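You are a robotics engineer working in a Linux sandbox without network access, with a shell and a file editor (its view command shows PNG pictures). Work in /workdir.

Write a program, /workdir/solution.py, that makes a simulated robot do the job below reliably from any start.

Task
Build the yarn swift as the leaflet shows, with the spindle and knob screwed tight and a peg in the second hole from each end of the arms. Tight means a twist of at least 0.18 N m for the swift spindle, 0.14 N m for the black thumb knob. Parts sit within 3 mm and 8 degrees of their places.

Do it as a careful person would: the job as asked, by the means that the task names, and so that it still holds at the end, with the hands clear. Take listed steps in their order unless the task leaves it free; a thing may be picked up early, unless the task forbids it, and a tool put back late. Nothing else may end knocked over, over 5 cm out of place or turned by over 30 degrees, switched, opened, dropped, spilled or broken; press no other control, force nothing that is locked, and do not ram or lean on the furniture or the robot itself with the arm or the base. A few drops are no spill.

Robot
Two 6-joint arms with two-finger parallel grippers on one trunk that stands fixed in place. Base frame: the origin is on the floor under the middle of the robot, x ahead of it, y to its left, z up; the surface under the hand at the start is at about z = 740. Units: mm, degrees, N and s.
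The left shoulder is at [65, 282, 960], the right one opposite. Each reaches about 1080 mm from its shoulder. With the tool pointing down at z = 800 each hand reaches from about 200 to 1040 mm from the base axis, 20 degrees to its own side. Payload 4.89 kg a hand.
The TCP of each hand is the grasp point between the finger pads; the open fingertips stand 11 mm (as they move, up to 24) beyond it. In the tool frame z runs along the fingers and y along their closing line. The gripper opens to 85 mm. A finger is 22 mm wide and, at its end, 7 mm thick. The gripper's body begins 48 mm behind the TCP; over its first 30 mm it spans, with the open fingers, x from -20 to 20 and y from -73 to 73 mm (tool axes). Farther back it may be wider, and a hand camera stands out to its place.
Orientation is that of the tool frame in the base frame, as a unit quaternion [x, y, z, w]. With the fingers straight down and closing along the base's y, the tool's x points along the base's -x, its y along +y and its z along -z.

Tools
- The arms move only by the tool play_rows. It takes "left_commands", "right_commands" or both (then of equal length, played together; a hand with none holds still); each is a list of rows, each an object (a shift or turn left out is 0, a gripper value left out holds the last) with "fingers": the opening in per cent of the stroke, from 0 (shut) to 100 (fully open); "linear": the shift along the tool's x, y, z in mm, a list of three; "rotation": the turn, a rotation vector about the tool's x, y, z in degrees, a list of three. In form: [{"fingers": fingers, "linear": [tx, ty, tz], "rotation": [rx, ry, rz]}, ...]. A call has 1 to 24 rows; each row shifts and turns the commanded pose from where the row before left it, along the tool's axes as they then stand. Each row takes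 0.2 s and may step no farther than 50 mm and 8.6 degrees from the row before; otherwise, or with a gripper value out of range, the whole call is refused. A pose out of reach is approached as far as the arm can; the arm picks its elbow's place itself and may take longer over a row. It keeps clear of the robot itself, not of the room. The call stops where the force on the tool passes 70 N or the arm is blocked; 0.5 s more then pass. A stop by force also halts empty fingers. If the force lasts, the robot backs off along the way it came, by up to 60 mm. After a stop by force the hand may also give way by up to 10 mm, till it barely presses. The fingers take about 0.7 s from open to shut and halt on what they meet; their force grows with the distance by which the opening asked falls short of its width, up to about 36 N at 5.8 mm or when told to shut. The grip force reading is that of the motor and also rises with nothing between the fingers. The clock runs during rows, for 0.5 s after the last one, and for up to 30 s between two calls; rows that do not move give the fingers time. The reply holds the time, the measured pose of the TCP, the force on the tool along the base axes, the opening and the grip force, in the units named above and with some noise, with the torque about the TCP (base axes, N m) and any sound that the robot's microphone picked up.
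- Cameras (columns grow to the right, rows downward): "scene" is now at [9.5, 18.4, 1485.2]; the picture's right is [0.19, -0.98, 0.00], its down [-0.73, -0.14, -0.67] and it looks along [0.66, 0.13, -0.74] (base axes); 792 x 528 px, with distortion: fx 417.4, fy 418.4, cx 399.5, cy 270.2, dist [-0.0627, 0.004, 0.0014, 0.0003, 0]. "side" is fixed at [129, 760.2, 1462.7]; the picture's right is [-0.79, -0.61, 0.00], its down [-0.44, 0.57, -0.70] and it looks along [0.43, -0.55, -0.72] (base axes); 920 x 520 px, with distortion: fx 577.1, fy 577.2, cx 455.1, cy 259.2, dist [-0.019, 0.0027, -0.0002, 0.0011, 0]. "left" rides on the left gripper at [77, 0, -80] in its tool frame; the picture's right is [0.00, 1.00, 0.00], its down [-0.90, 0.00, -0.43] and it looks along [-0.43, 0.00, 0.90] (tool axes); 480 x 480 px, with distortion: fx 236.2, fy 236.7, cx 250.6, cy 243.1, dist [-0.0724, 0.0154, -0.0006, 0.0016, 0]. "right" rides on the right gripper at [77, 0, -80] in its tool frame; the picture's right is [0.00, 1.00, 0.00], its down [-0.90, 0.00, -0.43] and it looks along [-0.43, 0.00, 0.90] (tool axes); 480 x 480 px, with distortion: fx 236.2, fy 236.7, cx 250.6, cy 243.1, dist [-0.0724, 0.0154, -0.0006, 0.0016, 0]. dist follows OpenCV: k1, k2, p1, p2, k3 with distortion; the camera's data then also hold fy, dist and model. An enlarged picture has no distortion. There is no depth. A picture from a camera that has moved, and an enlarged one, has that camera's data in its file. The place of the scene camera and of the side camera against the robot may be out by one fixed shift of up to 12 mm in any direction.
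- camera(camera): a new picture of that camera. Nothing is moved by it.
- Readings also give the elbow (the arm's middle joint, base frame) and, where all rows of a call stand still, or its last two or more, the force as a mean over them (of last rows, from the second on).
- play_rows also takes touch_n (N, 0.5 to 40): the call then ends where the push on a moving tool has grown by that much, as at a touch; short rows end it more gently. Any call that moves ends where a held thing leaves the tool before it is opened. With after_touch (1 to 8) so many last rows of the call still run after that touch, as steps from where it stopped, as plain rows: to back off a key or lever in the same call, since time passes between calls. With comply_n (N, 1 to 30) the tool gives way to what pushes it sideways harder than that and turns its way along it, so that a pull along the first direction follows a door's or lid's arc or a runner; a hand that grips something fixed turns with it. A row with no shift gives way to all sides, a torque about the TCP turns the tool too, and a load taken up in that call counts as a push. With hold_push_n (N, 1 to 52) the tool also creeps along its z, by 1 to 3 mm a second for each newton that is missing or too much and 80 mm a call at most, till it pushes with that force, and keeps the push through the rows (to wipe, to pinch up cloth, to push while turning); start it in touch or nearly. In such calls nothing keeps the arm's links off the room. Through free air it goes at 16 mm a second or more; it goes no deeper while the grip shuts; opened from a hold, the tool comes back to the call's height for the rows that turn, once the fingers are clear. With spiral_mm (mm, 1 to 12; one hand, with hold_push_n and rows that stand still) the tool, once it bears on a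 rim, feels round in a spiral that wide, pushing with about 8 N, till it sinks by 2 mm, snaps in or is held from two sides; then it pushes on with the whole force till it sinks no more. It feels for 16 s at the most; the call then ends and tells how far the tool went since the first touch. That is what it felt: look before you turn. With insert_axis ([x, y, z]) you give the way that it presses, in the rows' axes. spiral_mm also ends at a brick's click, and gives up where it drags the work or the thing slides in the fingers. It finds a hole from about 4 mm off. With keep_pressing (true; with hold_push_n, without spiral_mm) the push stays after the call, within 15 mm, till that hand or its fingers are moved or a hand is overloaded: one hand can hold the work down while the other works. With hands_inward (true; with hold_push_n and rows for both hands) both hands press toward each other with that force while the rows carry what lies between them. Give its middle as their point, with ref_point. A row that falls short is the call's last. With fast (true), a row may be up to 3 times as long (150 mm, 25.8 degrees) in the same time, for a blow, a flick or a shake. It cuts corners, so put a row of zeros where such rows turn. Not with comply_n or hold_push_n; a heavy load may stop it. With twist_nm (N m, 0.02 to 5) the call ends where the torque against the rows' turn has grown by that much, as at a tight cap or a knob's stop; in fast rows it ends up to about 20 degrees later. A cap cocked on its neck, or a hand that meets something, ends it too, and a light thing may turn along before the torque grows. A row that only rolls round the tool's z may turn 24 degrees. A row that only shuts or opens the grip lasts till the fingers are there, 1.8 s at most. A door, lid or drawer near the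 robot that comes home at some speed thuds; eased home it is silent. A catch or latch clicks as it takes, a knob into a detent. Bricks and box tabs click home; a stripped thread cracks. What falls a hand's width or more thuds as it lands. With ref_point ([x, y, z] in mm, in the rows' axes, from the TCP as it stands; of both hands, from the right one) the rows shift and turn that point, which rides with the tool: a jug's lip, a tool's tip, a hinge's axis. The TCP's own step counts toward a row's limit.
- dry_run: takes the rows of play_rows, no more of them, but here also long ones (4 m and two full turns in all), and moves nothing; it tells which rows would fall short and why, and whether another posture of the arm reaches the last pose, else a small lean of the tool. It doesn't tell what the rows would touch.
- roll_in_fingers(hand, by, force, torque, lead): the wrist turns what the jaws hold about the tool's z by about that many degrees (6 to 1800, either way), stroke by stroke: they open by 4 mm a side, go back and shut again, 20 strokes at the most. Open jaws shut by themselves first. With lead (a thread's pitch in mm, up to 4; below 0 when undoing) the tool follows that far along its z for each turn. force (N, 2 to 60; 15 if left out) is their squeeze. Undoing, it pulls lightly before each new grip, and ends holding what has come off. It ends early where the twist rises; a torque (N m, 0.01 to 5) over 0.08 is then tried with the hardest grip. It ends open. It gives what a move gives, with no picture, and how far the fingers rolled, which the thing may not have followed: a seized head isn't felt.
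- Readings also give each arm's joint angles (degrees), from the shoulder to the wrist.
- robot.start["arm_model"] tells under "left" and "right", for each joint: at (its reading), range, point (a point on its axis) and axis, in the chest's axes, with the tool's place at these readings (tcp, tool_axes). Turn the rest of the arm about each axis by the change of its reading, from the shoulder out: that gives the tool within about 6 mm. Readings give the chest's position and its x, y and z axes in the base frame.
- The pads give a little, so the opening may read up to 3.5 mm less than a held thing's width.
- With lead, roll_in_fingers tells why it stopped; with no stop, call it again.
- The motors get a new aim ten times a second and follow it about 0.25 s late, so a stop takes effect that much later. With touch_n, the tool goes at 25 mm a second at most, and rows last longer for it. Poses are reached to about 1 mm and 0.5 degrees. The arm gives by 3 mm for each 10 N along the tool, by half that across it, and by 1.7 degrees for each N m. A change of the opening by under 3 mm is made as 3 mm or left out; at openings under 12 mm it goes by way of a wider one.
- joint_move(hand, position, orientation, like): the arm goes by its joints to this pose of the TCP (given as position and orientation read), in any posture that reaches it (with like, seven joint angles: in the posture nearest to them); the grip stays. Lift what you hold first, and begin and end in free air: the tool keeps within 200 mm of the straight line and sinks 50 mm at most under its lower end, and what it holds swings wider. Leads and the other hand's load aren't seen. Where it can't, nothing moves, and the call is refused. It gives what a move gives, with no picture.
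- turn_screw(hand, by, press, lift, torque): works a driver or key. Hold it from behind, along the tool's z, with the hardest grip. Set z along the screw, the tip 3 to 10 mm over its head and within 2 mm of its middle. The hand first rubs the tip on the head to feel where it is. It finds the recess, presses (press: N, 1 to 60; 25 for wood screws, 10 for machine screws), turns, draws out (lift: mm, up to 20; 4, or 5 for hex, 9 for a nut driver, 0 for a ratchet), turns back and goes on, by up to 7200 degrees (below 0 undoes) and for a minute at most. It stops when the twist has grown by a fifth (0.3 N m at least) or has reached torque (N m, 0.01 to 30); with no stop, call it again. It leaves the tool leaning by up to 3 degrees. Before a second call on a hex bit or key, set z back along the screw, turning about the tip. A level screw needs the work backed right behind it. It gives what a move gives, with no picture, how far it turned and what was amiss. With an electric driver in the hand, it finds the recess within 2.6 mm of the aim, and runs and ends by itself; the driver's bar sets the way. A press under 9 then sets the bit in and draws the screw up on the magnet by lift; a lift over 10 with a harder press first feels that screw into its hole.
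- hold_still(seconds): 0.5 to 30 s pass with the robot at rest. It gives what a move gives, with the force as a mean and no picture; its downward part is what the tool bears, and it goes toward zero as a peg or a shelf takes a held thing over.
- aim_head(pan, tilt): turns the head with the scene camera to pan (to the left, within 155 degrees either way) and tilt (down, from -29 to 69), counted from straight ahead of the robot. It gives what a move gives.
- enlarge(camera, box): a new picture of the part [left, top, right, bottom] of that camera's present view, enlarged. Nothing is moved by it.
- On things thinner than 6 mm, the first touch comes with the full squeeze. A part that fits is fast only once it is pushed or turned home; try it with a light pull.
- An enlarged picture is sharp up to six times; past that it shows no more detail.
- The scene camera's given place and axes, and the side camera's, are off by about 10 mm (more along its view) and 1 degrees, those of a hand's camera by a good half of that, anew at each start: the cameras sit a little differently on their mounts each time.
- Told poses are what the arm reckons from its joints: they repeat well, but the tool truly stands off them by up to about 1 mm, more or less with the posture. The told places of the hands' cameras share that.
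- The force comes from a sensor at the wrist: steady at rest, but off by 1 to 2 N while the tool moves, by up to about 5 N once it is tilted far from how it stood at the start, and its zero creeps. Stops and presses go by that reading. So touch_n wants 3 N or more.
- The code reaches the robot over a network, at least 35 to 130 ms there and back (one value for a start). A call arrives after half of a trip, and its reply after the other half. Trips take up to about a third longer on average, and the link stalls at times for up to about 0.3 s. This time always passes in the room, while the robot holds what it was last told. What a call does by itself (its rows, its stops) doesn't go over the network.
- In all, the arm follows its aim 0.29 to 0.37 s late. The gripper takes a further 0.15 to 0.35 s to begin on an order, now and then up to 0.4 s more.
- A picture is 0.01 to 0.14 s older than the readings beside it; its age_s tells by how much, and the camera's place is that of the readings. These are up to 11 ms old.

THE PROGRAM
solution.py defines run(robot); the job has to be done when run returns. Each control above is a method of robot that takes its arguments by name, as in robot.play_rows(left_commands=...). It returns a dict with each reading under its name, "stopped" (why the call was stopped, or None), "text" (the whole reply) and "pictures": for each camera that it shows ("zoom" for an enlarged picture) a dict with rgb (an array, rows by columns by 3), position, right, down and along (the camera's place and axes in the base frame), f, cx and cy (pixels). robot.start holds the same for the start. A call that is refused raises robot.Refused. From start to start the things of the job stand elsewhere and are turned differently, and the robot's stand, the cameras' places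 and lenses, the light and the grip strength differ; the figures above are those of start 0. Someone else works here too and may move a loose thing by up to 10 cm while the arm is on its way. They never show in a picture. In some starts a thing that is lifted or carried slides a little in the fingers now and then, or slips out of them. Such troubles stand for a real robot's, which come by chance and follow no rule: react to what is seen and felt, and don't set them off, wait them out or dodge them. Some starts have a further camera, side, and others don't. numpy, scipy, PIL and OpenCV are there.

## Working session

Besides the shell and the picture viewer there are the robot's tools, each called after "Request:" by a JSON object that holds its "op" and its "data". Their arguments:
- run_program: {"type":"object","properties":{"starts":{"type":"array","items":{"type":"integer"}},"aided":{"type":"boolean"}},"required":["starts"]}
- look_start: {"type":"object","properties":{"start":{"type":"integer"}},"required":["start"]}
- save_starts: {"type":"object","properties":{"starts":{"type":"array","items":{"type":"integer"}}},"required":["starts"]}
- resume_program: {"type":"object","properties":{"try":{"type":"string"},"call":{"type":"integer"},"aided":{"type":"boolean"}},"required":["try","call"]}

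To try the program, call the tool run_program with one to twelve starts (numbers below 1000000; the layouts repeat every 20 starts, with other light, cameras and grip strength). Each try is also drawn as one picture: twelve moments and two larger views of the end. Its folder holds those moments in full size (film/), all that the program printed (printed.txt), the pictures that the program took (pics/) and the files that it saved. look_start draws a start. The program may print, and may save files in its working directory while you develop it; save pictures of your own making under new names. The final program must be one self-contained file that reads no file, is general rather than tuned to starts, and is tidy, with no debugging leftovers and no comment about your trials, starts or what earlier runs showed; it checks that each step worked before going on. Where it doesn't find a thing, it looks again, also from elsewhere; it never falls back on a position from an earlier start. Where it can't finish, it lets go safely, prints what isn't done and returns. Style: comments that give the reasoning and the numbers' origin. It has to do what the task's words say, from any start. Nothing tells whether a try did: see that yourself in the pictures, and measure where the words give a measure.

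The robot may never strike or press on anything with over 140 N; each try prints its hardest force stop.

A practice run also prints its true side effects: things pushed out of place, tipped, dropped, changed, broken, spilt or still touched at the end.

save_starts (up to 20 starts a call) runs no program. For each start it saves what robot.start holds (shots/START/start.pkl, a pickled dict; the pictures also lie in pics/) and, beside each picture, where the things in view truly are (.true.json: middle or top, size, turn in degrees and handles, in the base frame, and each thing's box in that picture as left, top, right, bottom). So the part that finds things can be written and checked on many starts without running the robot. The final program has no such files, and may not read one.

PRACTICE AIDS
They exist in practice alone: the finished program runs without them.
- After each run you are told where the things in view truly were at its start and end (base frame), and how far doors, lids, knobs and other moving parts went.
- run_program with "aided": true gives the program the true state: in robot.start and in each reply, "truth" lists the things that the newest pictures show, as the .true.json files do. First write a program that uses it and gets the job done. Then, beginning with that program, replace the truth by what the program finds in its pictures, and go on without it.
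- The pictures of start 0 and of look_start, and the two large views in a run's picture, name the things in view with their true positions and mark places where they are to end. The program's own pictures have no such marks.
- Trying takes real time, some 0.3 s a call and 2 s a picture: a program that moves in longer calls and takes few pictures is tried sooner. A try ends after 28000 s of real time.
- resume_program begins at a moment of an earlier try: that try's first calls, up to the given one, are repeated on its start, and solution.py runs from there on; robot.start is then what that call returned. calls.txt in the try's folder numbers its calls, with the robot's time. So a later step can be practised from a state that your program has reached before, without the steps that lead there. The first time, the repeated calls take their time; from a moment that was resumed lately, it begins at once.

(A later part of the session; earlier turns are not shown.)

```bash
cd /workdir && cat src/c_vision.py
```

```text
# -------------------------------------------------------------------- vision

# Ranges of log brightness, log red/blue and log green excess, each counted
# from the green table in the same picture, which cancels exposure and cast.
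COLOURS = {
    "table": ((-1.0, -0.16, -0.045), (0.5, 0.16, 0.06)),
    "board": ((-0.75, -0.12, -0.17), (-0.15, 0.12, -0.06)),
    "pale": ((-0.6, 0.26, -0.10), (0.6, 0.80, 0.02)),
    "dark": ((-1.4, 0.14, -0.22), (-0.1, 0.85, -0.11)),
    "white": ((0.02, -0.12, -0.16), (0.9, 0.16, -0.06)),
    "steel": ((-0.19, -0.12, -0.16), (0.9, 0.20, -0.06)),
    "brass": ((-1.0, 0.55, 0.02), (0.7, 2.00, 0.60)),
    "black": ((-1.7, -0.12, -0.17), (-0.55, 0.12, -0.06)),
}
FINGER_ROW = 290  # below this row of a whole picture the hand's own fingers show


class View:
    """A picture, with its camera's place corrected for the mounting error."""

    def __init__(self, picture, mount):
        self.rgb = np.asarray(picture["rgb"], np.float32)
        self.told = Pose(np.array(picture["position"], float),
                         np.column_stack([picture[k] for k in ("right", "down", "along")]))
        self.focal = np.array([picture["f"], picture.get("fy", picture["f"])], np.float32)
        self.centre = np.array([picture["cx"], picture["cy"]], np.float32)
        self.dist = [float(k) for k in picture.get("dist", [0.0] * 5)]
        self.fields, self.masks = {}, {}
        self.correct(mount)

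    def correct(self, mount):
        self.camera = self.told @ Pose(mount[:3], turn(mount[3:]))

    def pixels(self, q):
        """Pixels of points given in the camera's own axes (OpenCV lens model)."""
        k1, k2, p1, p2 = self.dist[:4]
        depth = np.maximum(q[..., 2], 1.0)
        a, b = q[..., 0] / depth, q[..., 1] / depth
        r = np.minimum(a * a + b * b, 4.0)
        k = 1 + r * (k1 + k2 * r)
        return (self.centre[0] + self.focal[0] * (a * k + 2 * p1 * a * b + p2 * (r + 2 * a * a)),
                self.centre[1] + self.focal[1] * (b * k + 2 * p2 * a * b + p1 * (r + 2 * b * b)))

    def project(self, points):
        return self.pixels((points - self.camera.p) @ self.camera.R)

    def shows(self, points):
        """Whether all those points lie in the free part of a whole picture."""
        u, v = self.project(points)
        return bool(np.all((0 < u) & (u < self.rgb.shape[1]) & (0 < v) & (v < FINGER_ROW)))

    def place(self, local, places, axes):
        """Pixels of a part's points for a whole stack of trial poses."""
        axes = (self.camera.R.T @ axes).astype(np.float32)
        places = ((places - self.camera.p) @ self.camera.R).astype(np.float32)
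        return self.pixels(places[:, None] + local.astype(np.float32) @ axes.transpose(0, 2, 1))

    def edges(self, blur):
        """Edge direction as (cos, sin) of twice the gradient's angle.

        Dividing by the strongest gradient nearby makes faint and bold edges
        count alike and peak on the edge itself; the floor, a multiple of the
        median, keeps the grain of the picture from counting as an edge.
        """
        blur = max(0.7, round(blur * 4) / 4)
        if blur not in self.fields:
            image = cv2.GaussianBlur(np.sqrt(self.rgb), (0, 0), blur)
            # Dark wood differs from the grey board in hue more than in brightness.
            image -= 0.75 * image.mean(2, keepdims=True)
            gx, gy = (cv2.Sobel(image, cv2.CV_32F, *order) for order in ((1, 0), (0, 1)))
            xx, xy, yy = ((a * b).sum(2) for a, b in ((gx, gx), (gx, gy), (gy, gy)))
            reach = 2 * int(1.5 * blur + 0.5) + 1
            scale = cv2.dilate(xx + yy, np.ones((reach, reach))) + 4 * np.median(xx + yy) + 1e-3
            self.fields[blur] = np.dstack([xx - yy, 2 * xy]) / scale[..., None]
        return self.fields[blur]

    def mask(self, colour):
        """1 where a whole picture shows that colour within the table's outline."""
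        if not self.masks:
            red, green, blue = cv2.split(np.log(cv2.GaussianBlur(self.rgb, (0, 0), 0.9) + 8))
            tone = np.dstack([green, red - blue, green - (red + blue) / 2])
            greenish = (tone[..., 2] > 0.07) & (red < green + 0.03) & (green > 4.2)
            if greenish.any():
                tone -= np.median(tone[greenish], axis=0)
            found = {name: cv2.inRange(tone, *limits) // 255 for name, limits in COLOURS.items()}
            table = cv2.morphologyEx(found["table"], cv2.MORPH_OPEN, np.ones((9, 9)))
            within = np.zeros_like(table)
            if table.any():
                cv2.fillConvexPoly(within, cv2.convexHull(cv2.findNonZero(table)), 1)
            within[FINGER_ROW:] = 0
            self.masks = {name: (m * within).astype(np.float32) for name, m in found.items()}
            self.masks["unseen"] = 1 - within.astype(np.float32)
        return self.masks[colour]

    def blank(self, part, pose):
        """Takes a thing that is accounted for out of the mask of its colour."""
        points = pose.points(part.body())
        if ((points - self.camera.p) @ self.camera.axis).min() > 10:
            hull = cv2.convexHull(np.column_stack(self.project(points)).round().astype(np.int32))
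            for colour in ("white", "steel") if part is RING else (part.colour,):  # those two ranges overlap
                cv2.fillConvexPoly(self.mask(colour), hull, 0)


def look_up(image, pixels):
    """Bilinear values of an image at 2-D arrays of pixels; 0 outside it."""
    u, v = (np.asarray(c, np.float32) for c in pixels)
    step = 30000  # remap takes no more rows than 32767
    return np.concatenate([cv2.remap(image, u[i:i + step], v[i:i + step], cv2.INTER_LINEAR)
                           for i in range(0, len(u), step)])


def facing(view, places, axes):
    """The same poses, each spun about its z so that x points at the camera."""
    up = axes[:, :, 2]
    side = unit(np.cross(up, view.camera.p - places + 1e-3 * X))
    return np.stack([np.cross(side, up), side, up], axis=2)


def visible_outline(part, view, pose):
    """The part's outline, less what the part itself hides."""
    if part.round:
        pose = Pose(pose.p, facing(view, pose.p[None], pose.R[None])[0])
    elif pose.roll:
        double, frame = part.rolled(pose.roll)
        outline = visible_outline(double, view, pose @ frame)
        return np.hstack([frame.points(outline[:, :3]), outline[:, 3:] @ frame.R.T])
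    eye = pose.inverse().points(view.camera.p)
    outline = part.outline(eye)
    sights = outline[:, None, :3] + unit(eye - outline[:, None, :3]) * np.arange(1, 70, 1.0)[:, None]
    hidden = part.contains(sights).any(1)
    return outline if hidden.all() else outline[~hidden]


def edge_match(part, outline, view, places, axes, blurs):
    """For each trial pose and outline point, how well a picture edge runs there.

    blurs are in mm on the part.  Also tells which points lie in the picture.
    """
    if part.round:
        axes = facing(view, places, axes)
    u, v = view.place(outline[:, :3], places, axes)
    du, dv = view.place(outline[:, :3] + outline[:, 3:], places, axes)
    du, dv = du - u, dv - v
    per_mm = view.focal[0] / np.linalg.norm((places + axes @ Z * part.height / 2).mean(0) - view.camera.p)
    field = sum(look_up(view.edges(b * per_mm), (u, v)) for b in blurs) / len(blurs)
    match = (field[..., 0] * (dv * dv - du * du) - field[..., 1] * 2 * du * dv) / (du * du + dv * dv + 1e-6)
    rows, columns = view.rgb.shape[:2]
    return np.maximum(match, 0), (u > 0) & (u < columns - 1) & (v > 0) & (v < rows - 1)


def quality_of(part, view, pose):
    """The mean match of the outline in one picture, from 0 to 1."""
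    match, seen = edge_match(part, visible_outline(part, view, pose), view, pose.p[None], pose.R[None], (0.6,))
    return float(match[seen].sum() / max(seen.sum(), 0.4 * seen.size))


def colour_match(part, view, places, axes):
    """Share of the part that has its colour, less that of its surroundings."""
    lying = tilt_of(axes[0, :, 2]) > 45
    if part.round:
        axes = facing(view, places, axes)
    own, around = (view.place(local, places, axes) for local in part.patches(lying))
    inside, outside = (look_up(view.mask(part.colour), pixels).mean(1) for pixels in (own, around))
    if part.colour == "black":  # it shines in places, and its shadow is black too
        return 0.5 + 0.5 * inside - 0.15 * outside
    if lying:  # a strip of the leaflet, cut off by the mask's rim, is no part
        outside += look_up(view.mask("unseen"), around).mean(1)
    return inside - (1.2 if lying and part is SPINDLE else 0.7) * outside


def evolve(score, trials, keep, rounds):
    """Differential evolution from the best of many trials; best first."""
    values = score(trials)
    order = np.argsort(-values)[:keep]
    trials, values = trials[order], values[order]
    for _ in range(rounds):
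        leaders = trials[RANDOM.integers(keep // 6, size=keep)]
        a, b = trials[RANDOM.integers(keep, size=(2, keep))]
        bred = trials + 0.6 * (leaders - trials) + RANDOM.uniform(0.3, 0.9, (keep, 1)) * (a - b)
        new = score(bred)
        trials, values = np.where((new > values)[:, None], bred, trials), np.maximum(new, values)
        order = np.argsort(-values)
        trials, values = trials[order], values[order]
    return trials


def fit(part, views, guess, spread, frame=None, effort=2500):
    """The pose near `guess` whose outline best lies on the pictures' edges.

    spread gives the range of three shifts and three turns along the axes of
    `frame` (the top of the part, if left out); zero holds one fixed.  Returns
    the pose and its quality: the mean match, from 0 to 1, in the worst view.
    """
    frame = frame or guess.moved(Z * part.height)
    spread, body = np.array(spread, float), part.body().astype(np.float32)

    def poses(trials):
        moves = trials * spread
        turns = turn(moves[:, 3:] @ frame.R.T)
        return frame.p + moves[:, :3] @ frame.R.T + turns @ (guess.p - frame.p), turns @ guess.R

    def best(trials):
        return Pose(*(stack[0] for stack in poses(trials[:1])))

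    def scorer(near, blurs):
        outlines = [visible_outline(part, view, near) for view in views]

        def score(trials):
            places, axes = poses(trials)
            match = sum(edge_match(part, outline, view, places, axes, blurs)[0].mean(1)
                        for outline, view in zip(outlines, views))
            # A weak pull toward the guess settles what the views leave open.
            beyond = np.maximum(np.abs(trials) - 1, 0).sum(1)
            # Only a shadow, which has much the same outline, lies in the table.
            sunk = np.maximum(TABLE - 2 - places[:, 2] - (axes[:, 2].astype(np.float32) @ body.T).min(1), 0)
            return match / len(views) - 0.02 * (trials ** 2).sum(1) - beyond - 0.05 * sunk
        return score

    free = spread > 0
    # Wide edges first, to find the right basin; then sharp ones, for precision.
    trials = evolve(scorer(guess, (1.5, 0.6)), RANDOM.uniform(-1, 1, (effort, 6)) * free, 96, 20)
    sharp = scorer(best(trials), (0.6, 0.3))
    pose = best(evolve(sharp, trials[:30].repeat(10, 0) + RANDOM.normal(0, 0.05, (300, 6)) * free, 60, 25))
    return pose, min(quality_of(part, view, pose) for view in views)


def candidates(part, view, level, lying, count):
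    """Likely poses of a part with its middle at height `level`, from a grid search."""
    step = 4.0 if not part.round else 3.0 if lying and part.tall else 2.0
    x, y = np.meshgrid(np.arange(-480, 480, step), np.arange(-480, 480, step))
    # The grid is that of the coloured stretch's middle; only places with the colour close by are worth a test.
    anchor = part.patches(lying)[0][:, 2].mean()
    grid = np.column_stack([x.ravel(), y.ravel(), np.zeros(x.size)])
    grid += at_height(view.camera.p, level if lying else level + anchor - part.height / 2)
    near = cv2.dilate(view.mask(part.colour), np.ones((7, 7)))
    grid = grid[look_up(near, view.project(grid[:, None]))[:, 0] > 0.5]
    if not len(grid):
        return []
    if lying:
        turns = [turn(Z * yaw) @ turn(Y * 90) for yaw in (range(0, 360, 4) if part.tall else range(0, 180, 20))]
    else:
        turns = [turn(Z * yaw) for yaw in ([0] if part.round else range(-90, 90, 3))]
    outline = visible_outline(part, view, Pose(at_height(view.camera.p, level) + X * 100 * (not lying), turns[0]))

    def score(R):
        places, axes = grid - R[:, 2] * anchor, np.tile(R, (len(grid), 1, 1))
        match = colour_match(part, view, places, axes)
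        if part.round and (part is SPINDLE or not lying):  # shadows blur a small part's colour, but not its rim
            match *= 2 * edge_match(part, outline, view, places, axes, (1.5,))[0].mean(1)
        return match

    scores = np.array([score(R) for R in turns])
    best, axes = scores.max(0), np.array(turns)[scores.argmax(0)]
    places = grid - axes[:, :, 2] * anchor
    found = []
    while len(found) < count and best.max() > 0.2:
        k = best.argmax()
        found.append(Pose(places[k], axes[k]))
        best[np.linalg.norm(places - places[k], axis=1) < 30] = 0
    return found


def spot(part, view, level, spread, lying=False, count=4):
    """Sightings of a part in one whole picture as (merit, pose), best first."""
    found = []
    for guess in candidates(part, view, level, lying, count):
        if lying:
            pose, quality = fit(part.bare, [view], guess, spread, middle(part, guess), effort=1200)
        else:
            pose, quality = fit(part, [view], guess, spread, effort=600)
        found.append((quality * float(colour_match(part, view, pose.p[None], pose.R[None])[0]), pose))
    return sorted(found, key=lambda pair: -pair[0])


def measure_loose(part, views, guess, fallen):
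    """Pose and quality of a loose part; one that has fallen may lie in any way."""
    centre, fits = middle(part, guess).p, []
    level = upright(centre - Z * part.height / 2, guess.yaw)
    if part.tall and guess.tilt < 45:
        fits.append(fit(part, views, level, (10, 10, 9, 0, 0, 0)))
    elif not part.tall:  # it may lean over a board's edge: a disc by up to 25 degrees
        spread = (12, 12, 8, 30, 30, 0) if part.round else (10, 10, 9, 15, 5, 4)
        fits.append(fit(part, views, level, spread, effort=5000))
        if part.round:  # what was sighted may be its shadow
            beside, _ = fit(part, views, upright(at_height(centre, TABLE + 3)), (24, 24, 6, 0, 0, 0), effort=6000)
            fits.append(fit(part, views, beside, spread, effort=5000))
        if fallen and guess.tilt < 45:
            for roll in (0, 0) if part.round else (0, 25, -25, 180, 90, 65, 115):
                fits.append(fit(part, views, about_middle(part, guess, X * roll), np.add(spread, (4, 6, 14, 5, 5, 0)),
                                middle(part, guess), effort=15000))
    if fallen and part.round and (guess.tilt > 45 or not part.tall):
        for offset in (0, 180, 0, 180) if part.tall else range(0, 360, 45):
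            way = on_side(part, centre, heading(guess.axis) + offset)
            spread = (16, 12, 16, 10, 24, 0) if part.tall else (12, 12, 12, 28, 45, 0)
            fits.append(fit(part.bare, views, way, spread, middle(part, way), effort=8000))
    pose, quality = max(fits, key=lambda pair: pair[1])
    flipped = about_middle(part, pose, X * 180)
    if part.tall or not fallen:
        return pose, quality
    if not part.round:  # its notch and the depth of its middle hole tell which face is up
        return max((pose, flipped), key=lambda way: sum(quality_of(part, view, way) for view in views)), quality
    pose, flipped = sorted((pose, flipped), key=lambda way: way.tilt * (part is not KNOB))
    if part is KNOB and pose.tilt < 45 and fit(KNOB_BORE, views, flipped, (2, 2, 2, 0, 0, 0), effort=300)[1] > 0.55:
        return flipped, quality
    return pose, quality


def solve_mount(views, marks, height, doubt):
    """The camera's mounting error from sightings of one point.

    marks are that point's pixels in the views; its height is known to within
    `doubt`.  The priors are the errors that the robot's description gives:
    about 6 mm and 0.6 degrees.  Returns the mount, the point and each view's
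    leftover error in mm.
    """
    def misses(values):
        result = []
        for view, mark in zip(views, marks):
            view.correct(values[:6])
            scale = np.linalg.norm(values[6:] - view.camera.p) / view.focal[0]
            result.append((np.array(view.project(values[6:])) - mark) * scale)
        return np.array(result)

    def residuals(values):
        return np.r_[misses(values).ravel() / 0.2, values[:3] / 6, values[3:6] / 0.6, (values[8] - height) / doubt]

    start = np.r_[np.zeros(6), at_height(views[0].told.p, height)]
    values = least_squares(residuals, least_squares(residuals, start).x, loss="soft_l1").x
    return values[:6], values[6:], np.linalg.norm(misses(values), axis=1)
```

```bash
cd /workdir && cat src/d_hand.py
```

```text
# --------------------------------------------------------------------- hands

STROKE = 85.0  # full opening of the fingers


def reach(opening):
    """How far the fingertips stand beyond the TCP; they swing on 57 mm links."""
    return 24.1 - 57.15 + np.sqrt(57.15 ** 2 - (opening / 2 - 6) ** 2)


def hand_boxes(opening):
    """The gripper as boxes (x from, x to, |y| up to, z up to) in the tool frame."""
    half, tip = opening / 2, reach(opening)
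    return [(-11, 11, half + 7, tip),        # pads, and what they close on
            (-11, 11, half + 13, tip - 7),   # their carriers
            (-15, 15, half + 34, tip - 42),  # knuckles
            (-20, 20, 73, -45),              # body
            (-54, 98, 22, -76),              # cable block and camera
            (-36, 36, 40, -95),              # flange
            (-70, 70, 70, -180)]             # wrist


def clearance(tool, boxes, points):
    """Least distance of any point from the boxes; below 0 where they overlap."""
    x, y, z = tool.inverse().points(points).T
    return min(np.max([x0 - x, x - x1, np.abs(y) - y1, z - z1], axis=0).min() for x0, x1, y1, z1 in boxes)


def yaw_of(tool):
    return heading(-tool.R[:, 0])


def backed(tool, distance):
    return tool.shifted(-tool.axis * distance)


def between(start, end, step, swing=8.0):
    """Poses along the straight way from start to end.

    The yaw runs through 0 and never through 180, where the wrist's last joint
    has its limit.  8 degrees a row stays under the 8.6 that a row may turn.
    """
    yaws = yaw_of(start), yaw_of(end)
    leans = [turn(-Z * yaw) @ pose.R for yaw, pose in zip(yaws, (start, end))]
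    change = turn_of(leans[0].T @ leans[1])
    count = int(np.ceil(max(np.linalg.norm(end.p - start.p) / step,
                            (np.linalg.norm(change) + abs(yaws[1] - yaws[0])) / swing, 1)))
    return [Pose(start.p + (end.p - start.p) * k,
                 turn(Z * (yaws[0] + (yaws[1] - yaws[0]) * k)) @ leans[0] @ turn(change * k))
            for k in np.linspace(0, 1, count + 1)]


def rows_along(poses):
    steps = [a.inverse() @ b for a, b in zip(poses, poses[1:])]
    return [{"linear": step.p.tolist(), "rotation": turn_of(step.R).tolist()} for step in steps]


class Hand:
    """One arm with its gripper and camera."""

    def __init__(self, robot, side):
        self.robot, self.side = robot, side
        self.outward = 1 if side == "left" else -1
        self.base = np.array([60.0, 420.0 * self.outward, 960.0])  # where the arm's first two axes meet
        self.mount = np.zeros(6)
        self.part = self.held = None  # what it holds, and that part's pose in the tool frame
        self.origin = None            # where that part lay, and the yaw at which it was taken
        self.level = None             # the height to which that part was last sent
        self.read(robot.hold_still(seconds=0.5))
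        self.lens = self.view()
        self.eye = self.pose.inverse() @ self.lens.told

    def read(self, reply):
        self.pose = Pose(np.array(reply[self.side + "_position"], float),
                         Rotation.from_quat(reply[self.side + "_orientation"]).as_matrix())
        self.width = float(reply[self.side + "_width"])
        self.force = np.array(reply[self.side + "_contact_force"], float)
        self.torque = np.array(reply[self.side + "_torque"], float)
        self.joints = [float(angle) for angle in reply[self.side + "_joint angles"]]

    def play(self, rows, **options):
        """Plays rows; tells whether the touch or twist that was asked for ended them."""
        for k in range(0, len(rows), 24):
            reply = self.robot.play_rows(**{self.side + "_commands": rows[k:k + 24]}, **options)
            self.read(reply)
            why = reply["stopped"]
            if self.part and (self.width < 3 or why and "left the tool" in why):
                name, self.part = self.part.name, None
                raise Slipped(f"the {name} slipped out of the fingers")
            if why and ("touch_n" in options or "twist_nm" in options):
                return True
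            if why:
                raise Trouble(f"the {self.side} arm {why}")
        return False

    def go(self, target, step=None, **options):
        """Goes straight to a pose.  Two rows of rest let the lagging arm arrive before a picture is taken."""
        step = step or (30.0 if self.part else 45.0)
        return self.play(rows_along(between(self.pose, target, step)) + ([] if options else [{}, {}]), **options)

    def settle(self, target):
        """Goes to a pose, and corrects for the millimetre that a move lands off."""
        for _ in range(3):
            self.go(target, 10.0)
            if np.linalg.norm(self.pose.p - target.p) < 0.6:
                return
        if np.linalg.norm(self.pose.p - target.p) > 2.5:
            raise Trouble(f"the {self.side} arm cannot reach its pose")

    def land(self, goal, slack):
        """Lowers the held part onto a point in free air, to within `slack` along that pose's x and y.

        The arm goes toward its commanded pose by whole millimetres from where it
        stands, and strays by 0.2 mm in each call.  So a joint move first sets the
        commanded pose outright, and the hand then makes small round trips until it
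        has strayed onto it.
        """
        over = self.pose.shifted((goal.p - self.load.p) * [1, 1, 0])
        self.level = self.load.p[2]
        try:
            self.read(self.robot.joint_move(hand=self.side, position=over.p.tolist(), like=self.joints,
                                            orientation=Rotation.from_matrix(over.R).as_quat().tolist()))
        except self.robot.Refused:
            self.go(over)
        self.lower(goal.p[2], 4.0)
        for _ in range(40):
            if (np.abs(goal.inverse().points(self.load.p)[:2]) < slack).all():
                return
            self.play([{"linear": (self.pose.R.T @ way).tolist()}
                       for way in ((0, 0, 4), (4, 4, 2), (-4, -4, -2), (0, 0, -4))])

    def lower(self, z, step, **options):
        """Takes the part that has been landed straight down, or up, to a height."""
        touched = self.go(self.pose.shifted(Z * (z - self.level)), step, **options)
        self.level = self.load.p[2] if touched else z
        return touched

    def feel(self):
        """The mean force at rest, which is steady to about 0.3 N."""
        self.play([{}] * 4)
        return self.force

    @property
    def load(self):
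        return self.pose @ self.held

    def overreach(self, tool):
        """The level shift by which a pose lies too far out; zero if it is in reach.

        From the arm's model: two links of 817 mm in all, one of 100 that stands
        133 to the side, and the wrist 242 behind the TCP.  The links are taken
        27 mm shorter, so that the arm is never quite stretched.
        """
        way = backed(tool, 242).p - self.base
        limit = np.hypot(np.sqrt(max(805 ** 2 - way[2] ** 2, 0)) + 85, 133)
        way[2] = 0
        return unit(way) * max(np.linalg.norm(way) - limit, 0)

    def swing(self, centre, angle, shift=0 * Z, step=8.0):
        """Rows that turn the tool about the vertical through `centre` and shift it, `step` degrees or mm each."""
        shares = np.linspace(0, 1, int(np.ceil(max(abs(angle), np.linalg.norm(shift)) / step)) + 1)
        local = self.pose.shifted(-centre)
        return rows_along([upright(centre + shift * k, angle * k) @ local for k in shares])

    def roll(self, yaw, step=23.0):
        """Rows that roll a downward tool to that yaw; such rows may turn 24 degrees."""
        angle = yaw_of(self.pose) - yaw
        count = int(np.ceil(abs(angle) / step)) or 1
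        return [{"rotation": [0, 0, angle / count]}] * count

    def open(self, opening=STROKE):
        self.part = None
        self.play([{"fingers": min(100.0, 100 * opening / STROKE)}])

    def shut(self):
        self.play([{"fingers": 0}])

    def take(self, part, pose):
        """Notes a part in the shut fingers, which have drawn a long one into line."""
        self.part, self.held, self.origin = part, self.pose.inverse() @ pose, (pose, yaw_of(self.pose))
        if part.tall:
            pads, flat = Z * reach(self.width), np.array([1, 0, 1])
            twist = turn(np.degrees(np.cross(self.held.axis, unit(self.held.axis * flat))))
            self.held = Pose(pads + twist @ (self.held.p - pads) * flat, twist @ self.held.R)

    def view(self, at=None, size=None):
        """A whole picture, or an enlarged one about `size` mm wide round a point."""
        if at is None:
            return View(self.robot.camera(camera=self.side)["pictures"][self.side], self.mount)
        q = (self.pose @ self.eye @ Pose(self.mount[:3], turn(self.mount[3:]))).inverse().points(at)
        side = self.lens.rgb.shape[0]
        # Past six times, an enlargement shows nothing more.
        half = np.clip(self.lens.focal[0] * size / max(q[2], 1.0), side / 6, side - 2) / 2
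        u, v = np.clip(self.lens.pixels(q), half, side - half)
        box = [int(u - half), int(v - half), int(u + half), int(v + half)]
        return View(self.robot.enlarge(camera=self.side, box=box)["pictures"]["zoom"], self.mount)

    def view_of(self, part, pose):
        """A picture that suits the part: whole for a bar, enlarged otherwise."""
        if not part.round:
            return self.view()
        return self.view(pose.points(Z * part.height * 0.6), 60 + part.length * (1.0 if pose.tilt > 45 else 0.5))

    def boxes(self):
        """The gripper's boxes, and one round what it holds."""
        boxes = hand_boxes(self.width)
        if self.part:
            x, y, z = self.held.points(self.part.body()).T
            boxes.append((x.min(), x.max(), np.abs(y).max(), z.max()))
        return boxes

    def holding_pose(self, goal, yaw):
        """The tool pose that puts the held part at `goal`, the tool's yaw near `yaw`.

        A round part may be spun about its axis at will, a bar by half turns.
        """
        spin = wrap(heading(goal.R.T @ turn(Z * yaw) @ Y) - heading(self.held.R.T @ Y))
        spin = spin if self.part.round else 180 * round(spin / 180)
        return goal @ upright((0, 0, 0), spin) @ self.held.inverse()

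    def measure_grip(self):
        """Measures how a bar or disc sits in the fingers; it can slide and pivot on the pads."""
        part, pads = self.part, backed(self.pose, 8 - reach(self.width))
        view = self.view_of(part, self.load)
        # One view confuses the tool's x with its z; what slides does so mainly
        # downward.  The flat pads leave it no tilt toward either of them.
        spread = (2.5 if part.round else 1.5, 2, 7, 0, 9, 0 if part.round else 1.5)
        pose, quality = fit(part, [view], self.load, spread, pads, effort=5000)
        if quality < 0.4 or np.linalg.norm(pose.p - self.load.p) > 5:
            wide = fit(part, [view], self.load, np.multiply(spread, (3, 1, 2.3, 1, 2, 1)), pads, effort=20000)
            pose, quality = wide if wide[1] > quality + 0.04 else (pose, quality)
        if quality < 0.25:
            raise Trouble(f"the {part.name} does not sit in the fingers as it should")
        self.held = self.pose.inverse() @ pose

    def measure_slide(self):
        """Notes if a spindle or peg has slid far between the pads, so that it is carried high enough."""
        end, known = self.part.lower_end(42), self.load
        view = self.view(known.points(Z * 5), 110)
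        stayed, slid = (fit(end, [view], known.moved(-Z * slide), (1.5, 1.5, spread, 1.5, 3, 0),
                            Pose(known.points(Z * 55), facing(view, known.p[None], known.R[None])[0]), effort=4000)
                        for slide, spread in ((2, 6), (35, 27)))
        if slid[1] > stayed[1] + 0.1:
            self.held = self.pose.inverse() @ slid[0]
```

```bash
cd /workdir && cat src/e_bench.py
```

```text
# ------------------------------------------------------- finding and picking

BARS = (NOTCHED_FOOT, CROSS_FOOT, PALE_ARM, DARK_ARM)
SMALL = (SPINDLE, PEG, SPACER, RING, WASHER, KNOB)
BOARD = 6.0     # thickness of the parts boards
SOCKETED = 7.0  # height at which spindle and pegs stand in their sockets
GOOD = 0.33     # least quality of a true fit; clutter reaches about 0.25
TRUE_BAR = 0.56  # a loose bar fits with 0.75, and with 0.5 on the other one of its colour
LIKELY = 0.27   # in a whole picture a true part has a merit of 0.3 to 0.8 ...
POSSIBLE = 0.15  # ... and less only in shadow or half hidden
CERTAIN = 0.55  # no other thing passes for it with so high a merit

# Width at the place gripped, and heights of the fingertips above the part's
# underside, the best first.  Flat parts are taken nearly to the ground, since
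# they may slide; spindle and pegs so that their tops stay clear of the palm.
GRIPS = {NOTCHED_FOOT: (40, (4, 11)), CROSS_FOOT: (40, (4, 11)),
         PALE_ARM: (34, (2.5, 7, 10)), DARK_ARM: (34, (2.5, 7, 10)),
         SPACER: (34, (6,)), RING: (42, (1.5,)), WASHER: (24, (1.5,)), KNOB: (30, (4,)),
         SPINDLE: (8, (50,)), PEG: (15.5, (46,))}
# A bar is held just beside its notch (half a notch 20.5, half a finger 11 and
# 4.5 to spare), which leaves its middle hole in plain view of the camera.
BESIDE_NOTCH = 36.0
# A lying part is taken at this pitch and stands after a quarter turn, at -38.
# Both keep the hand and its camera 25 mm or more over the table.
SLANT = 52.0

Sighting = namedtuple("Sighting", "merit part pose")
# room is what the hand has to spare on all sides; lift how far it starts back from its pose.
Grasp = namedtuple("Grasp", "hand tool width opening room lift")


def room_in(free, cell):
    """For each cell of a map, its distance from the nearest one that is not free."""
    free = cv2.morphologyEx(free.astype(np.uint8), cv2.MORPH_CLOSE, np.ones((3, 3)))
    free[[0, -1]] = free[:, [0, -1]] = 0
    return cv2.distanceTransform(free, cv2.DIST_L2, 5) * cell


class Bench:
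    """Knows where the things on the table are, and fetches them."""

    CELL = 4.0
    GROUND = np.stack(np.meshgrid(np.arange(250, 1050, CELL), np.arange(-750, 650, CELL), [TABLE],
                                  indexing="ij"), axis=-1)[:, :, 0]

    def __init__(self, robot):
        self.left, self.right = Hand(robot, "left"), Hand(robot, "right")
        self.loose = []    # the last sightings of the parts that are still to be fitted
        self.built = {}    # parts in the swift
        self.pegs = {}     # pegs in the swift, by hole
        self.sockets = []  # the sockets that have been emptied
        self.lost = {}     # the places over which parts left the fingers unplanned
        self.tried = []    # tool poses of the grasps that have failed since the last good one
        self.homes = {}    # where the parts were first taken from
        self.relief = np.full(self.GROUND.shape[:2], np.nan)  # 0 where table has been seen, BOARD where board
        self.working = None

    def hand_for(self, part):
        return self.right if part.round else self.left

    def other(self, hand):
        return self.left if hand is self.right else self.right

    def fixed(self):
        """What stays where it is, as (part, pose)."""
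        return (list(self.built.items()) + [(PEG, pose) for pose in self.pegs.values()]
                + [(SOCKET, pose) for pose in self.sockets])

    def things(self, merit=0.0):
        return self.fixed() + [(known.part, known.pose) for known in self.loose if known.merit > merit]

    def poses_of(self, *parts):
        return [known.pose for known in self.loose if known.part in parts]

    # ---- moving about

    def obstacles(self, but=None):
        return np.vstack([pose.points(part.body()) for part, pose in self.things() if pose is not but] + [[0, 0, 0]])

    def travel(self, hand, target):
        """Takes a hand to a pose; the other one first makes way, if it is near."""
        other = self.other(hand)
        if min(np.linalg.norm(backed(pose, way).p - other.pose.p)
               for pose in between(hand.pose, target, 30.0) for way in (0, 120, 240)) < 190:
            self.park(other)
        self.cross(hand, target)

    def cross(self, hand, target):
        """Up, across and down, no higher than it takes to clear all by 12 mm."""
        points, boxes = self.obstacles(), hand.boxes()

        def clear(start, end):
            return all(clearance(pose, boxes, points) > 12 for pose in between(start, end, 15.0))

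        if not clear(hand.pose, target):
            for z in max(hand.pose.p[2], target.p[2]) + np.arange(0, 300, 10):
                start, end = (Pose(at_height(pose.p, z), pose.R) for pose in (hand.pose, target))
                if clear(start, end):
                    break
            for pose, low in ((start, hand.pose), (end, target)):
                if z > low.p[2] + 1:
                    hand.go(pose)
        hand.go(target)

    def hover(self, hand, target):
        """Travels to a pose for looking, drawn within reach and raised until it is clear."""
        points, boxes = self.obstacles(), hand.boxes()
        target = target.shifted(-hand.overreach(target))
        while clearance(target, boxes, points) < 14:
            target = target.shifted(Z * 5)
        self.travel(hand, target)

    def park(self, hand):
        """Out to its own side, above everything, and out of the other's way."""
        self.cross(hand, Pose(np.array([450.0, hand.outward * 480, TABLE + 270]), downward()))

    def post(self, *targets):
        """Stands the left camera beside the swift, where no peg hides those points from it."""
        def camera(angle):
            if targets:  # as close as the right hand allows: nearly 4 pixels to the mm
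                return at_height(targets[0], TABLE) + turn(Z * angle) @ [0, 330, 295]
            return self.built[NOTCHED_FOOT].p + turn(Z * angle) @ [0, 450, 330]

        def room(angle):
            gaps = [np.linalg.norm(target + unit(camera(angle) - target) * way - peg.points(Z * height))
                    for target in targets for way in range(80, 260, 10)
                    for peg in self.pegs.values() for height in (60, 80, 97)]
            return min(gaps + [24])

        angle = max((0, 8, -8, 16, -16, 24), key=room)
        # Pitched like this, its own fingers hide nothing up to the pegs' tops.
        axes = downward(angle - 90, -45)
        tool = Pose(camera(angle) - axes @ self.left.eye.p, axes)
        if np.linalg.norm(tool.p - self.left.pose.p) > 10:
            self.left.open()
            self.travel(self.left, tool)

    def use(self, hand):
        """Moves the other hand aside.  The left one waits where it sees the swift from the side."""
        if hand is not self.working:
            self.park(self.other(hand))
            if hand is self.right and NOTCHED_FOOT in self.built:
                self.post()
            self.working = hand

    # ---- finding

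    def survey(self, hand, place, parts):
        """Looks down from `place` and notes where those parts lie."""
        self.use(hand)
        hand.open()
        self.hover(hand, Pose(np.array(place, float), downward()))
        view, seen = hand.view(), {}
        for surface, height in (("table", 0), ("board", BOARD)):
            self.relief[look_up(view.mask(surface), view.project(self.GROUND + Z * height)) > 0.5] = height
        for part, pose in self.fixed():
            view.blank(part, pose)
        for part in parts:
            if part in self.built:
                continue
            level = TABLE + (SOCKETED if part.tall else BOARD / 2) + part.height / 2
            spread = (4, 4, 0, 0, 0, 0) if part.tall else (4, 4, 4, 15, 15, 0) if part.round else (8, 6, 6, 0, 3, 3)
            seen[part] = self.sift(part, spot(part, view, level, spread, count=8 if part in (PEG, KNOB) else 4))
            self.merge(part, [Sighting(merit, part, pose) for merit, pose in seen[part] if merit > LIKELY], view)
        return view, seen

    def merge(self, part, new, view):
        """Keeps the best of a part's old and new sightings; one that this picture should show and does not, fades."""
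        old = [known for known in self.loose if known.part is part]

        def same(one, others):
            return [other for other in others if np.linalg.norm(other.pose.p - one.pose.p) < 25]

        merged = [one._replace(merit=max(other.merit for other in same(one, old + [one]))) for one in new]
        merged += [one._replace(merit=one.merit / (1 + view.shows(one.pose.points(part.body()))))
                   for one in old if not same(one, new)]
        merged.sort(key=lambda one: -one.merit)
        self.loose = ([known for known in self.loose if known.part is not part]
                      + [one for one in merged[:4 - len(self.pegs) if part is PEG else 1] if one.merit > POSSIBLE])

    def sift(self, part, sightings):
        """Drops faint sightings, and those of a knob that are really of a black socket."""
        sockets = self.sockets + self.poses_of(PEG, SPINDLE) if part is KNOB else []
        return [(merit, pose) for merit, pose in sightings if merit > POSSIBLE
                and all(np.linalg.norm((middle(part, pose).p - socket.p)[:2]) > 21 for socket in sockets)]

    def spot_fallen(self, part, view):
        """Sightings of a part on its side, or on top of something else."""
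        for other, pose in self.things(CERTAIN):
            if other is not part:
                view.blank(other, pose)
        if part.round:
            spread = (4, 4, 8, 6, 14, 0) if part.tall else (4, 4, 4, 15, 15, 0)
            found = spot(part, view, TABLE + (BOARD + part.width) / 2, spread, lying=True, count=8)
        else:
            found = [(merit, pose.shifted(Z * (part.width - part.height) / 2)) for merit, pose
                     in spot(part.rolled(90)[0], view, TABLE + (BOARD + part.width) / 2, (14, 8, 8, 0, 8, 4))]
        if not part.tall:
            spread = (4, 4, 14, 25, 25, 0) if part.round else (14, 8, 20, 10, 14, 4)
            for level in (25, 55, 85):
                found += spot(part, view, TABLE + level + part.height / 2, spread, count=2)
        return self.sift(part, found)

    def lookouts(self, part):
        """Hands and places to look from: where it fell, over the swift and the parts last seen, then all over.

        The camera sees from 20 degrees behind the vertical to 37 ahead, so the
        hand stands short of the farthest part.
        """
        own = self.hand_for(part)
        if part in self.lost:
            yield own, at_height(self.lost[part], TABLE + 330)
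            if self.built:  # with the camera right over it, all four corners between the feet show
                yield own, at_height(self.built[NOTCHED_FOOT].p, TABLE + 260) + X * own.eye.p[0]
        known = np.array([pose.p for pose in self.poses_of(*(SMALL if part.round else BARS))])
        if len(known):
            far, centre = known[:, 0].max(), (known.min(0) + known.max(0)) / 2
            if part.round:
                yield own, (min(far - 105, centre[0] + 40), centre[1], TABLE + 330)
            else:
                yield own, (centre[0], centre[1], TABLE + 400)
        for hand in (own, self.other(own)):
            for x, y, z in ((600, 250, 440), (480, -150, 340), (720, -150, 340), (720, 100, 340),
                            (480, 100, 340), (480, 420, 340), (720, 400, 340)):
                yield hand, (x, hand.outward * y, TABLE + z)

    def arm_points(self):
        """Points on the arms of the swift, which overhang the table."""
        return np.vstack([self.built[arm].points(arm.body()) for arm in (PALE_ARM, DARK_ARM) if arm in self.built]
                         + [[0, 0, 0]])

    def stereo(self, hand, part, guess):
        """Two pictures of a part from about 130 mm apart, and from a side where the arms do not hide it."""
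        yaw, centre = 0.0 if part.round else wrap(guess.yaw, 180), middle(part, guess).p
        above = centre + Z * (part.height / 2 + 150 if part.tall and guess.tilt < 45 else 210)
        ways = [(yaw, 47, 65)]  # a direction, and how far back and to each side the camera stands
        if part.round and part not in self.built:
            ways += [(angle, 75, 55) for angle in sorted(range(-165, 181, 15), key=abs)]
        arms = cKDTree(self.arm_points())

        def eyes(angle, back, side):
            return above + np.array([[-back, side, 0], [-back, -side, 0]]) @ turn(Z * angle).T

        def merit(way):
            # A long part's edges tell its distance only if they run across the line between the two places.
            across = np.linalg.norm(np.cross(guess.axis, turn(Z * way[0]) @ Y)) * part.tall
            gap = min(arms.query(np.linspace(centre, eye, 30))[0].min() for eye in eyes(*way))
            return min(gap, 30) + 10 * min(across, 0.7)

        way, views = max(ways, key=merit), []
        axes = downward(np.clip(way[0], -110, 110))
        for place in sorted(eyes(*way) - axes @ hand.eye.p, key=lambda p: np.linalg.norm(p - hand.pose.p)):
            self.hover(hand, Pose(place, axes))
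            views.append(hand.view_of(part, guess))
        return views

    def inspect(self, hand, part, guess, fallen=False):
        """The pose of a loose part from close by, or None if it is not there."""
        pose, quality = measure_loose(part, self.stereo(hand, part, guess), guess, fallen)
        if quality < (GOOD if part.round else TRUE_BAR):
            return None
        # The way it must be resting tells its height better than the pictures do.
        height = pose.p[2] - TABLE
        # A narrow bar's roll is judged less well than its slope.
        slope = np.degrees(abs(pose.R[2, 0]))
        if (pose.tilt < 8 if part.round else slope < 1.8 and pose.tilt < 4.8) and height < SOCKETED + 3:
            rest = 0 if height < BOARD / 2 else SOCKETED if part.tall else BOARD
            return upright(at_height(pose.points(Z * part.height), TABLE + rest), pose.yaw)
        return pose

    def note_loose(self, part, pose):
        """Records a part that has been seen from close by, in place of what was taken to be there."""
        body = cKDTree(pose.points(part.body())[:, :2])

        def is_replaced(known):
            near = body.query(middle(known.part, known.pose).p[:2])[0] < 14
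            return (near or part is not PEG) if known.part is part else (near and known.merit < CERTAIN)

        self.loose = [Sighting(0.7, part, pose)] + [known for known in self.loose if not is_replaced(known)]

    def find(self, part):
        """Looks for a part from one place after another, the likeliest sightings first."""
        empty = []
        for number, (hand, place) in enumerate(self.lookouts(part)):
            fallen = part in self.lost or number >= 2
            view, seen = self.survey(hand, place, SMALL if part.round else BARS)
            sightings = [(merit, pose) for merit, pose in seen[part] if merit > (POSSIBLE if fallen else LIKELY)]
< truncated lines 290-395 >
...t of those grasps that is in reach and leaves room round the hand; else None."""
        def near(points, least, most):
            distance = np.linalg.norm((points - pose.p)[:, :2], axis=1)
            return np.vstack([points[(distance >= least) & (distance < most)], [0, 0, 0]])

        body = pose.points(part.body())
        # A rod that passes through the part is no obstacle.
        points = near(self.obstacles(but=pose), 8 * (part.round and pose.tilt < 45), 350)
        edge = near(self.board_points(), 0, 150 * (part.round and body[:, 2].min() < TABLE + BOARD / 2))
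        enough, options = 8.0 if part.round else 3.0, []
        for cost, tips, width, margin in grasps:
            tool, opening = backed(tips, reach(width)), width + 2 * margin
            excess = np.linalg.norm(hand.overreach(tool))
            if abs(yaw_of(tool)) <= 125 and excess < 12:
                room = min(clearance(tool, hand_boxes(opening), points), enough)
                off_board = min(clearance(tool, hand_boxes(opening)[:2], edge), 5)
                cost += sum(4 for other in self.tried if np.abs(other.p - tool.p).max() < 6
                            and np.abs(other.R - tool.R).max() < 0.2)
                # The hand starts with its fingertips 16 mm over the part.
                lift = (body[:, 2].max() + 16 - tips.p[2]) / -tool.axis[2]
                options.append((1.5 * (room + off_board) - cost - abs(yaw_of(tool)) / 60 - excess / 3,
                                Grasp(hand, tool, width, opening, room, lift)))
        for _, grasp in sorted(options, key=lambda option: -option[0]):
            # The boxes are 2 mm larger than the hand.  The ways down and up have to be clear too.
            if grasp.room > -2 and all(
                    clearance(backed(grasp.tool, back).shifted(Z * up), hand_boxes(grasp.opening), points) > -2
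                    for up in range(0, 180, 15) for back in (0, grasp.lift)):
                return grasp
        return None

    def pick(self, part, pose, grasp):
        if grasp is None:
            raise Trouble(f"the {part.name} lies so that it cannot be taken")
        hand, standing = grasp.hand, pose.tilt < 45
        self.use(hand)
        self.tried.append(grasp.tool)
        hand.open(grasp.opening)
        self.travel(hand, backed(grasp.tool, grasp.lift))
        # It looks once more, in case the part has been moved meanwhile.
        view, shape = hand.view_of(part, pose), part if standing else part.bare
        seen, quality = fit(shape, [view], pose, (5, 5, 0, 0, 0, 0 if part.round and standing else 2),
                            upright(middle(part, pose).p), effort=1000)
        # Moved along its length, a bar still matches with its sides.
        if quality < GOOD or not part.round and fit(part, [view], seen, (105, 1.5, 0, 0, 0, 0))[1] > quality + 0.08:
            raise Trouble(f"the {part.name} is no longer where it was seen")
        tool = seen @ pose.inverse() @ grasp.tool
        hand.settle(backed(tool, grasp.lift))
        if hand.go(backed(tool, 7), 5.0, touch_n=6) or hand.go(tool, 1.5, touch_n=6):
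            # A stop just short is at the board, on which the part then rests as well.
            if np.linalg.norm(hand.pose.p - tool.p) > (4 if standing else 7):
                hand.go(backed(tool, grasp.lift))
                raise Trouble(f"the fingers met something beside the {part.name}")
        hand.shut()
        if abs(hand.width - grasp.width) > 3:
            hand.open(grasp.opening)
            hand.go(backed(tool, grasp.lift))
            raise Trouble(f"the fingers missed the {part.name}")
        hand.take(part, seen)
        self.tried = []
        self.homes.setdefault(part, seen)
        self.loose = [known for known in self.loose if known.pose is not pose]
        if part.tall and standing and abs(pose.p[2] - TABLE - SOCKETED) < 0.1:
            self.sockets.append(upright(at_height(pose.p, TABLE + BOARD)))
        else:
            self.lost.pop(part, None)
        # A spindle or peg can slide 60 mm and still be held; even then it has to be out of its socket.
        hand.go(hand.pose.shifted(Z * (40 if standing and not part.tall else 85)), 10.0)
        if standing and part.tall:
            hand.measure_slide()

    def let_go(self, hand):
        """Opens the fingers and draws them off the part."""
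        part = hand.part
        top = hand.load.points(part.body())[:, 2].max()
        hand.open(max(part.width * part.round, hand.width) + 14)
        hand.go(hand.pose.shifted(Z * max(20, top + 42 - hand.pose.p[2])), 20.0)

    def set_down(self, hand, goal, yaw):
        """Sets the held part on the ground at `goal`, and lets go."""
        tool = hand.holding_pose(goal, yaw)
        self.travel(hand, tool.shifted(Z * 30))
        if not hand.go(tool.shifted(Z * 9), 5.0, touch_n=5):
            hand.go(tool.shifted(-Z * 4), 1.0, touch_n=4)
        self.let_go(hand)

    def clear_place(self, hand):
        """A flat, bare place in reach of that hand, with nothing tall where the slanted right hand goes."""
        wish = self.built[NOTCHED_FOOT].p + ([-30, -330, 0] if hand is self.right else [-150, -250, 0])
        view, _ = self.survey(self.right, at_height(wish, TABLE + 330), SMALL)
        tall = self.obstacles()
        tall = tall[tall[:, 2] > TABLE + 35][::8]
        options = []
        for surface, ground in (("table", self.GROUND), ("board", self.GROUND + Z * BOARD)):
            room = room_in(look_up(view.mask(surface), view.project(ground)) > 0.5, self.CELL)
            for place, space in zip(ground[room > 25], room[room > 25]):
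                way = tall - place
                blocked = ((np.abs(way[:, 0]) < 90) & (way[:, 1] > -260) & (way[:, 1] < 90)).any()
                blocked |= np.linalg.norm(place - hand.base) > 850
                options.append((min(space, 70) - 0.08 * np.linalg.norm(place - wish) - 100 * blocked, place))
        if not options:
            raise Trouble("there is no room to lay a part down")
        return max(options, key=lambda option: option[0])[1]

    def end_grasp(self, hand, bar, direction, station, spin=0.0):
        """A grasp of the feet or the arms, by that one of the four ends which points nearest to `direction`."""
        end = min((self.built[bar] @ upright((0, 0, 0), quarter) for quarter in (0, 90, 180, 270)),
                  key=lambda pose: abs(wrap(pose.yaw - direction)))
        tool = backed(Pose(end.points([station, 0, 5]), downward(end.yaw + spin)), reach(bar.width))
        return Grasp(hand, tool, bar.width, bar.width + 16, None, 45)

    def take_hold(self, grasp):
        """Grips the swift; tells whether the fingers got round it."""
        hand = grasp.hand
        hand.open(grasp.opening)
        self.cross(hand, backed(grasp.tool, grasp.lift))
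        if hand.go(grasp.tool, 4.0, touch_n=5):
            return False
        hand.shut()
        return abs(hand.width - grasp.width) < 3

    def move_swift(self, grasp, parts, angle=0.0, shift=0 * Z):
        """Takes hold of the swift and slowly turns or slides those parts of it."""
        hand, centre = grasp.hand, self.built[NOTCHED_FOOT].p
        self.park(self.other(hand))
        self.working = hand
        if self.take_hold(grasp):
            hand.play(hand.swing(centre, angle, shift, step=2.0))
            for part in parts:
                self.built[part] = self.built[part].shifted(shift) @ upright((0, 0, 0), angle)
            self.pegs = {hole: upright(centre + shift, angle) @ pose.shifted(-centre)
                         for hole, pose in self.pegs.items()}
        hand.open(grasp.opening)
        hand.go(hand.pose.shifted(Z * 50))

    def make_room(self, part, pose):
        """Slides the swift away from a part that has rolled against it; tells whether that was possible."""
        body = pose.points(part.body())
        body = body[body[:, 2] < TABLE + 12]
        if not self.built or not len(body):
            return False
        swift = np.vstack([known.points(other.body()) for other, known in self.built.items()])
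        feet, fallen = swift[swift[:, 2] < TABLE + 1], cKDTree(body[:, :2])
        others = cKDTree(np.vstack([known.points(other.body()) for _, other, known in self.loose if known is not pose]
                                   + [self.GROUND[room_in(self.relief == 0, self.CELL) == 0]]))

        def gap(shift):
            return min(fallen.query((feet + shift)[:, :2])[0].min(), 85)

        shifts = []
        for way in turn(Z * np.arange(0, 360, 10)[:, None]) @ X:
            for length in range(20, 130, 10):
                if others.query(swift + way * length)[0].min() < 10 or gap(way * length) < gap(0) + 0.35 * length:
                    break
                shifts.append(way * length)
        bar = [bar for bar in BARS if bar in self.built][-1]
        grasps = [self.plan_grasp(hand, bar, self.built[bar], self.standing_grasps(
            bar, self.built[bar], stations=(55, -75, -100))) for hand in (self.left, self.right)]
        grasps = [grasp for grasp in grasps if grasp and grasp.room > 2]
        if not shifts or not grasps:
            return False
        # Farther than 820 from its base, the right hand would have to lean to the last hole.
        far = self.built[bar].p - self.right.base
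        shift = max(shifts, key=lambda shift: gap(shift) - 0.05 * np.linalg.norm(shift)
                    - 0.4 * max(np.linalg.norm((far + shift)[:2]) - 820, 0))
        self.move_swift(grasps[0], list(self.built), shift=shift)
        return True

    def turn_over(self):
        """Rolls the bar in the left hand right way up, by passing it to the right hand and back.

        The hands meet at right angles round the bar, so each pass makes a quarter
        turn.  If the first is enough, they meet side by side for the second.
        """
        part = self.left.part
        for giver, taker in ((self.left, self.right), (self.right, self.left)):
            grip = middle(part, giver.held).inverse()
            roll = (Pose(0 * Z, downward()) @ giver.held).roll
            step, end = int(np.clip(roll, -90, 90)), np.sign(grip.p[0])
            bar = upright((480, 0, TABLE + 220), 90 * end * giver.outward)
            self.cross(giver, Pose(bar.p, bar.R @ turn(X * (roll - step / 2))) @ grip)
            # The taker leans toward its own end of the bar, which keeps the wrists apart.
            double = part.rolled(roll - step)[0]
            tips = Pose(np.array([-end * BESIDE_NOTCH, 0, -2]), downward(90 - 90 * end, -20))
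            tool = backed(Pose(bar.p, bar.R @ turn(X * step / 2)) @ tips, reach(double.width))
            taker.open(double.width + 30)
            self.cross(taker, backed(tool, 60).shifted(Y * taker.outward * 160))
            taker.go(backed(tool, 60), 25.0)
            if not taker.go(tool, 5.0, touch_n=6):
                taker.shut()
            if abs(taker.width - double.width) > 4:
                taker.open(double.width + 30)
                taker.go(backed(tool, 70))
                raise Trouble(f"the {part.name} could not be handed over")
            taker.take(part, giver.load)
            giver.open(giver.width + 20)
            giver.go(backed(giver.pose, 60), 15.0)
            giver.go(giver.pose.shifted(Y * giver.outward * 200))
            self.working, taker.origin = taker, (self.homes[part], wrap(self.homes[part].yaw, 180))
        self.park(self.right)

    def lay_out(self, hand, place):
        """Sets a part that has been rescued down again, as near to upright as this grip allows."""
        part = hand.part
        if not part.round:
            home = self.homes[part]
            if hand.load.roll and abs(hand.held.inverse().p[0]) < BESIDE_NOTCH + 15:
                self.turn_over()
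            roll = (Pose(0 * Z, downward()) @ hand.held).roll
            self.set_down(hand, home @ part.rolled(roll)[1].inverse(), wrap(home.yaw, 180))
        else:
            pitch = heading([-hand.held.axis[2], hand.held.axis[0]])  # of the hand, if the part stood
            if SLANT - 95 < pitch < SLANT and not part.tall:
                self.set_down(hand, upright(place), 0.0 if abs(pitch) < 25 else -90 * np.sign(pitch))
            else:
                self.set_down(hand, on_side(part, place + Z * part.width / 2, -90), 90 * np.sign(pitch))
        self.lost[part] = hand.pose.p

    def fetch(self, part, lean):
        """Takes up a part so that it can be held upright.

        A round one that has fallen over is laid in a clear place with its top to
        the right, taken there at a slant and given a quarter turn.  One that is
        on its head takes two such turns.  What has rolled out of the right hand's
        reach is brought to the clear place by the left one.  A bar that lies badly
        goes back to its board first.
        """
        own, place = self.hand_for(part), None
        for _ in range(8):
            pose = self.find(part)
            ready = (place is not None and np.linalg.norm(middle(part, pose).p - place) < 70 and pose.axis[1] < -0.85)
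            final, rescues = None, []
            if pose.tilt < 40:
                final = self.plan_grasp(own, part, pose, self.standing_grasps(part, pose, lean))
            elif ready and part.tall:
                final = self.plan_grasp(own, part, pose, self.fallen_grasps(part, pose, True))
            if final and (final.room > 2 or part not in self.lost) and not self.is_covered(part, pose):
                return self.pick(part, pose, final)
            if not part.round:
                rescues = [self.plan_grasp(own, part, pose,
                                           self.standing_grasps(part, pose, stations=(BESIDE_NOTCH, 70, 100)))]
            elif pose.tilt > 40 or not part.tall:
                rescues = [self.plan_grasp(hand, part, pose, self.fallen_grasps(part, pose, ready or pose.tilt > 135))
                           for hand in (self.right, self.left)]
            grasp = max(filter(None, [final] + rescues), key=lambda grasp: min(grasp.room, 2), default=None)
            if (not grasp or grasp.room < 2 or self.is_covered(part, pose)) and self.make_room(part, pose):
                continue
            if grasp is final:
                return self.pick(part, pose, final)
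            if part.round and place is None:
                place = self.clear_place(grasp.hand)
                self.note_loose(part, pose)
            self.pick(part, pose, grasp)
            self.lay_out(grasp.hand, place)
        raise Trouble(f"the {part.name} cannot be stood up")

    def is_covered(self, part, pose):
        """Whether a part would strike the swift's arms from below if it were lifted."""
        body, arms = pose.points(part.body()), self.arm_points()
        below = body[body[:, 2] < arms[0, 2] - 5]
        return len(below) > 0 and cKDTree(arms[:, :2]).query(below[:, :2])[0].min() < 6
```

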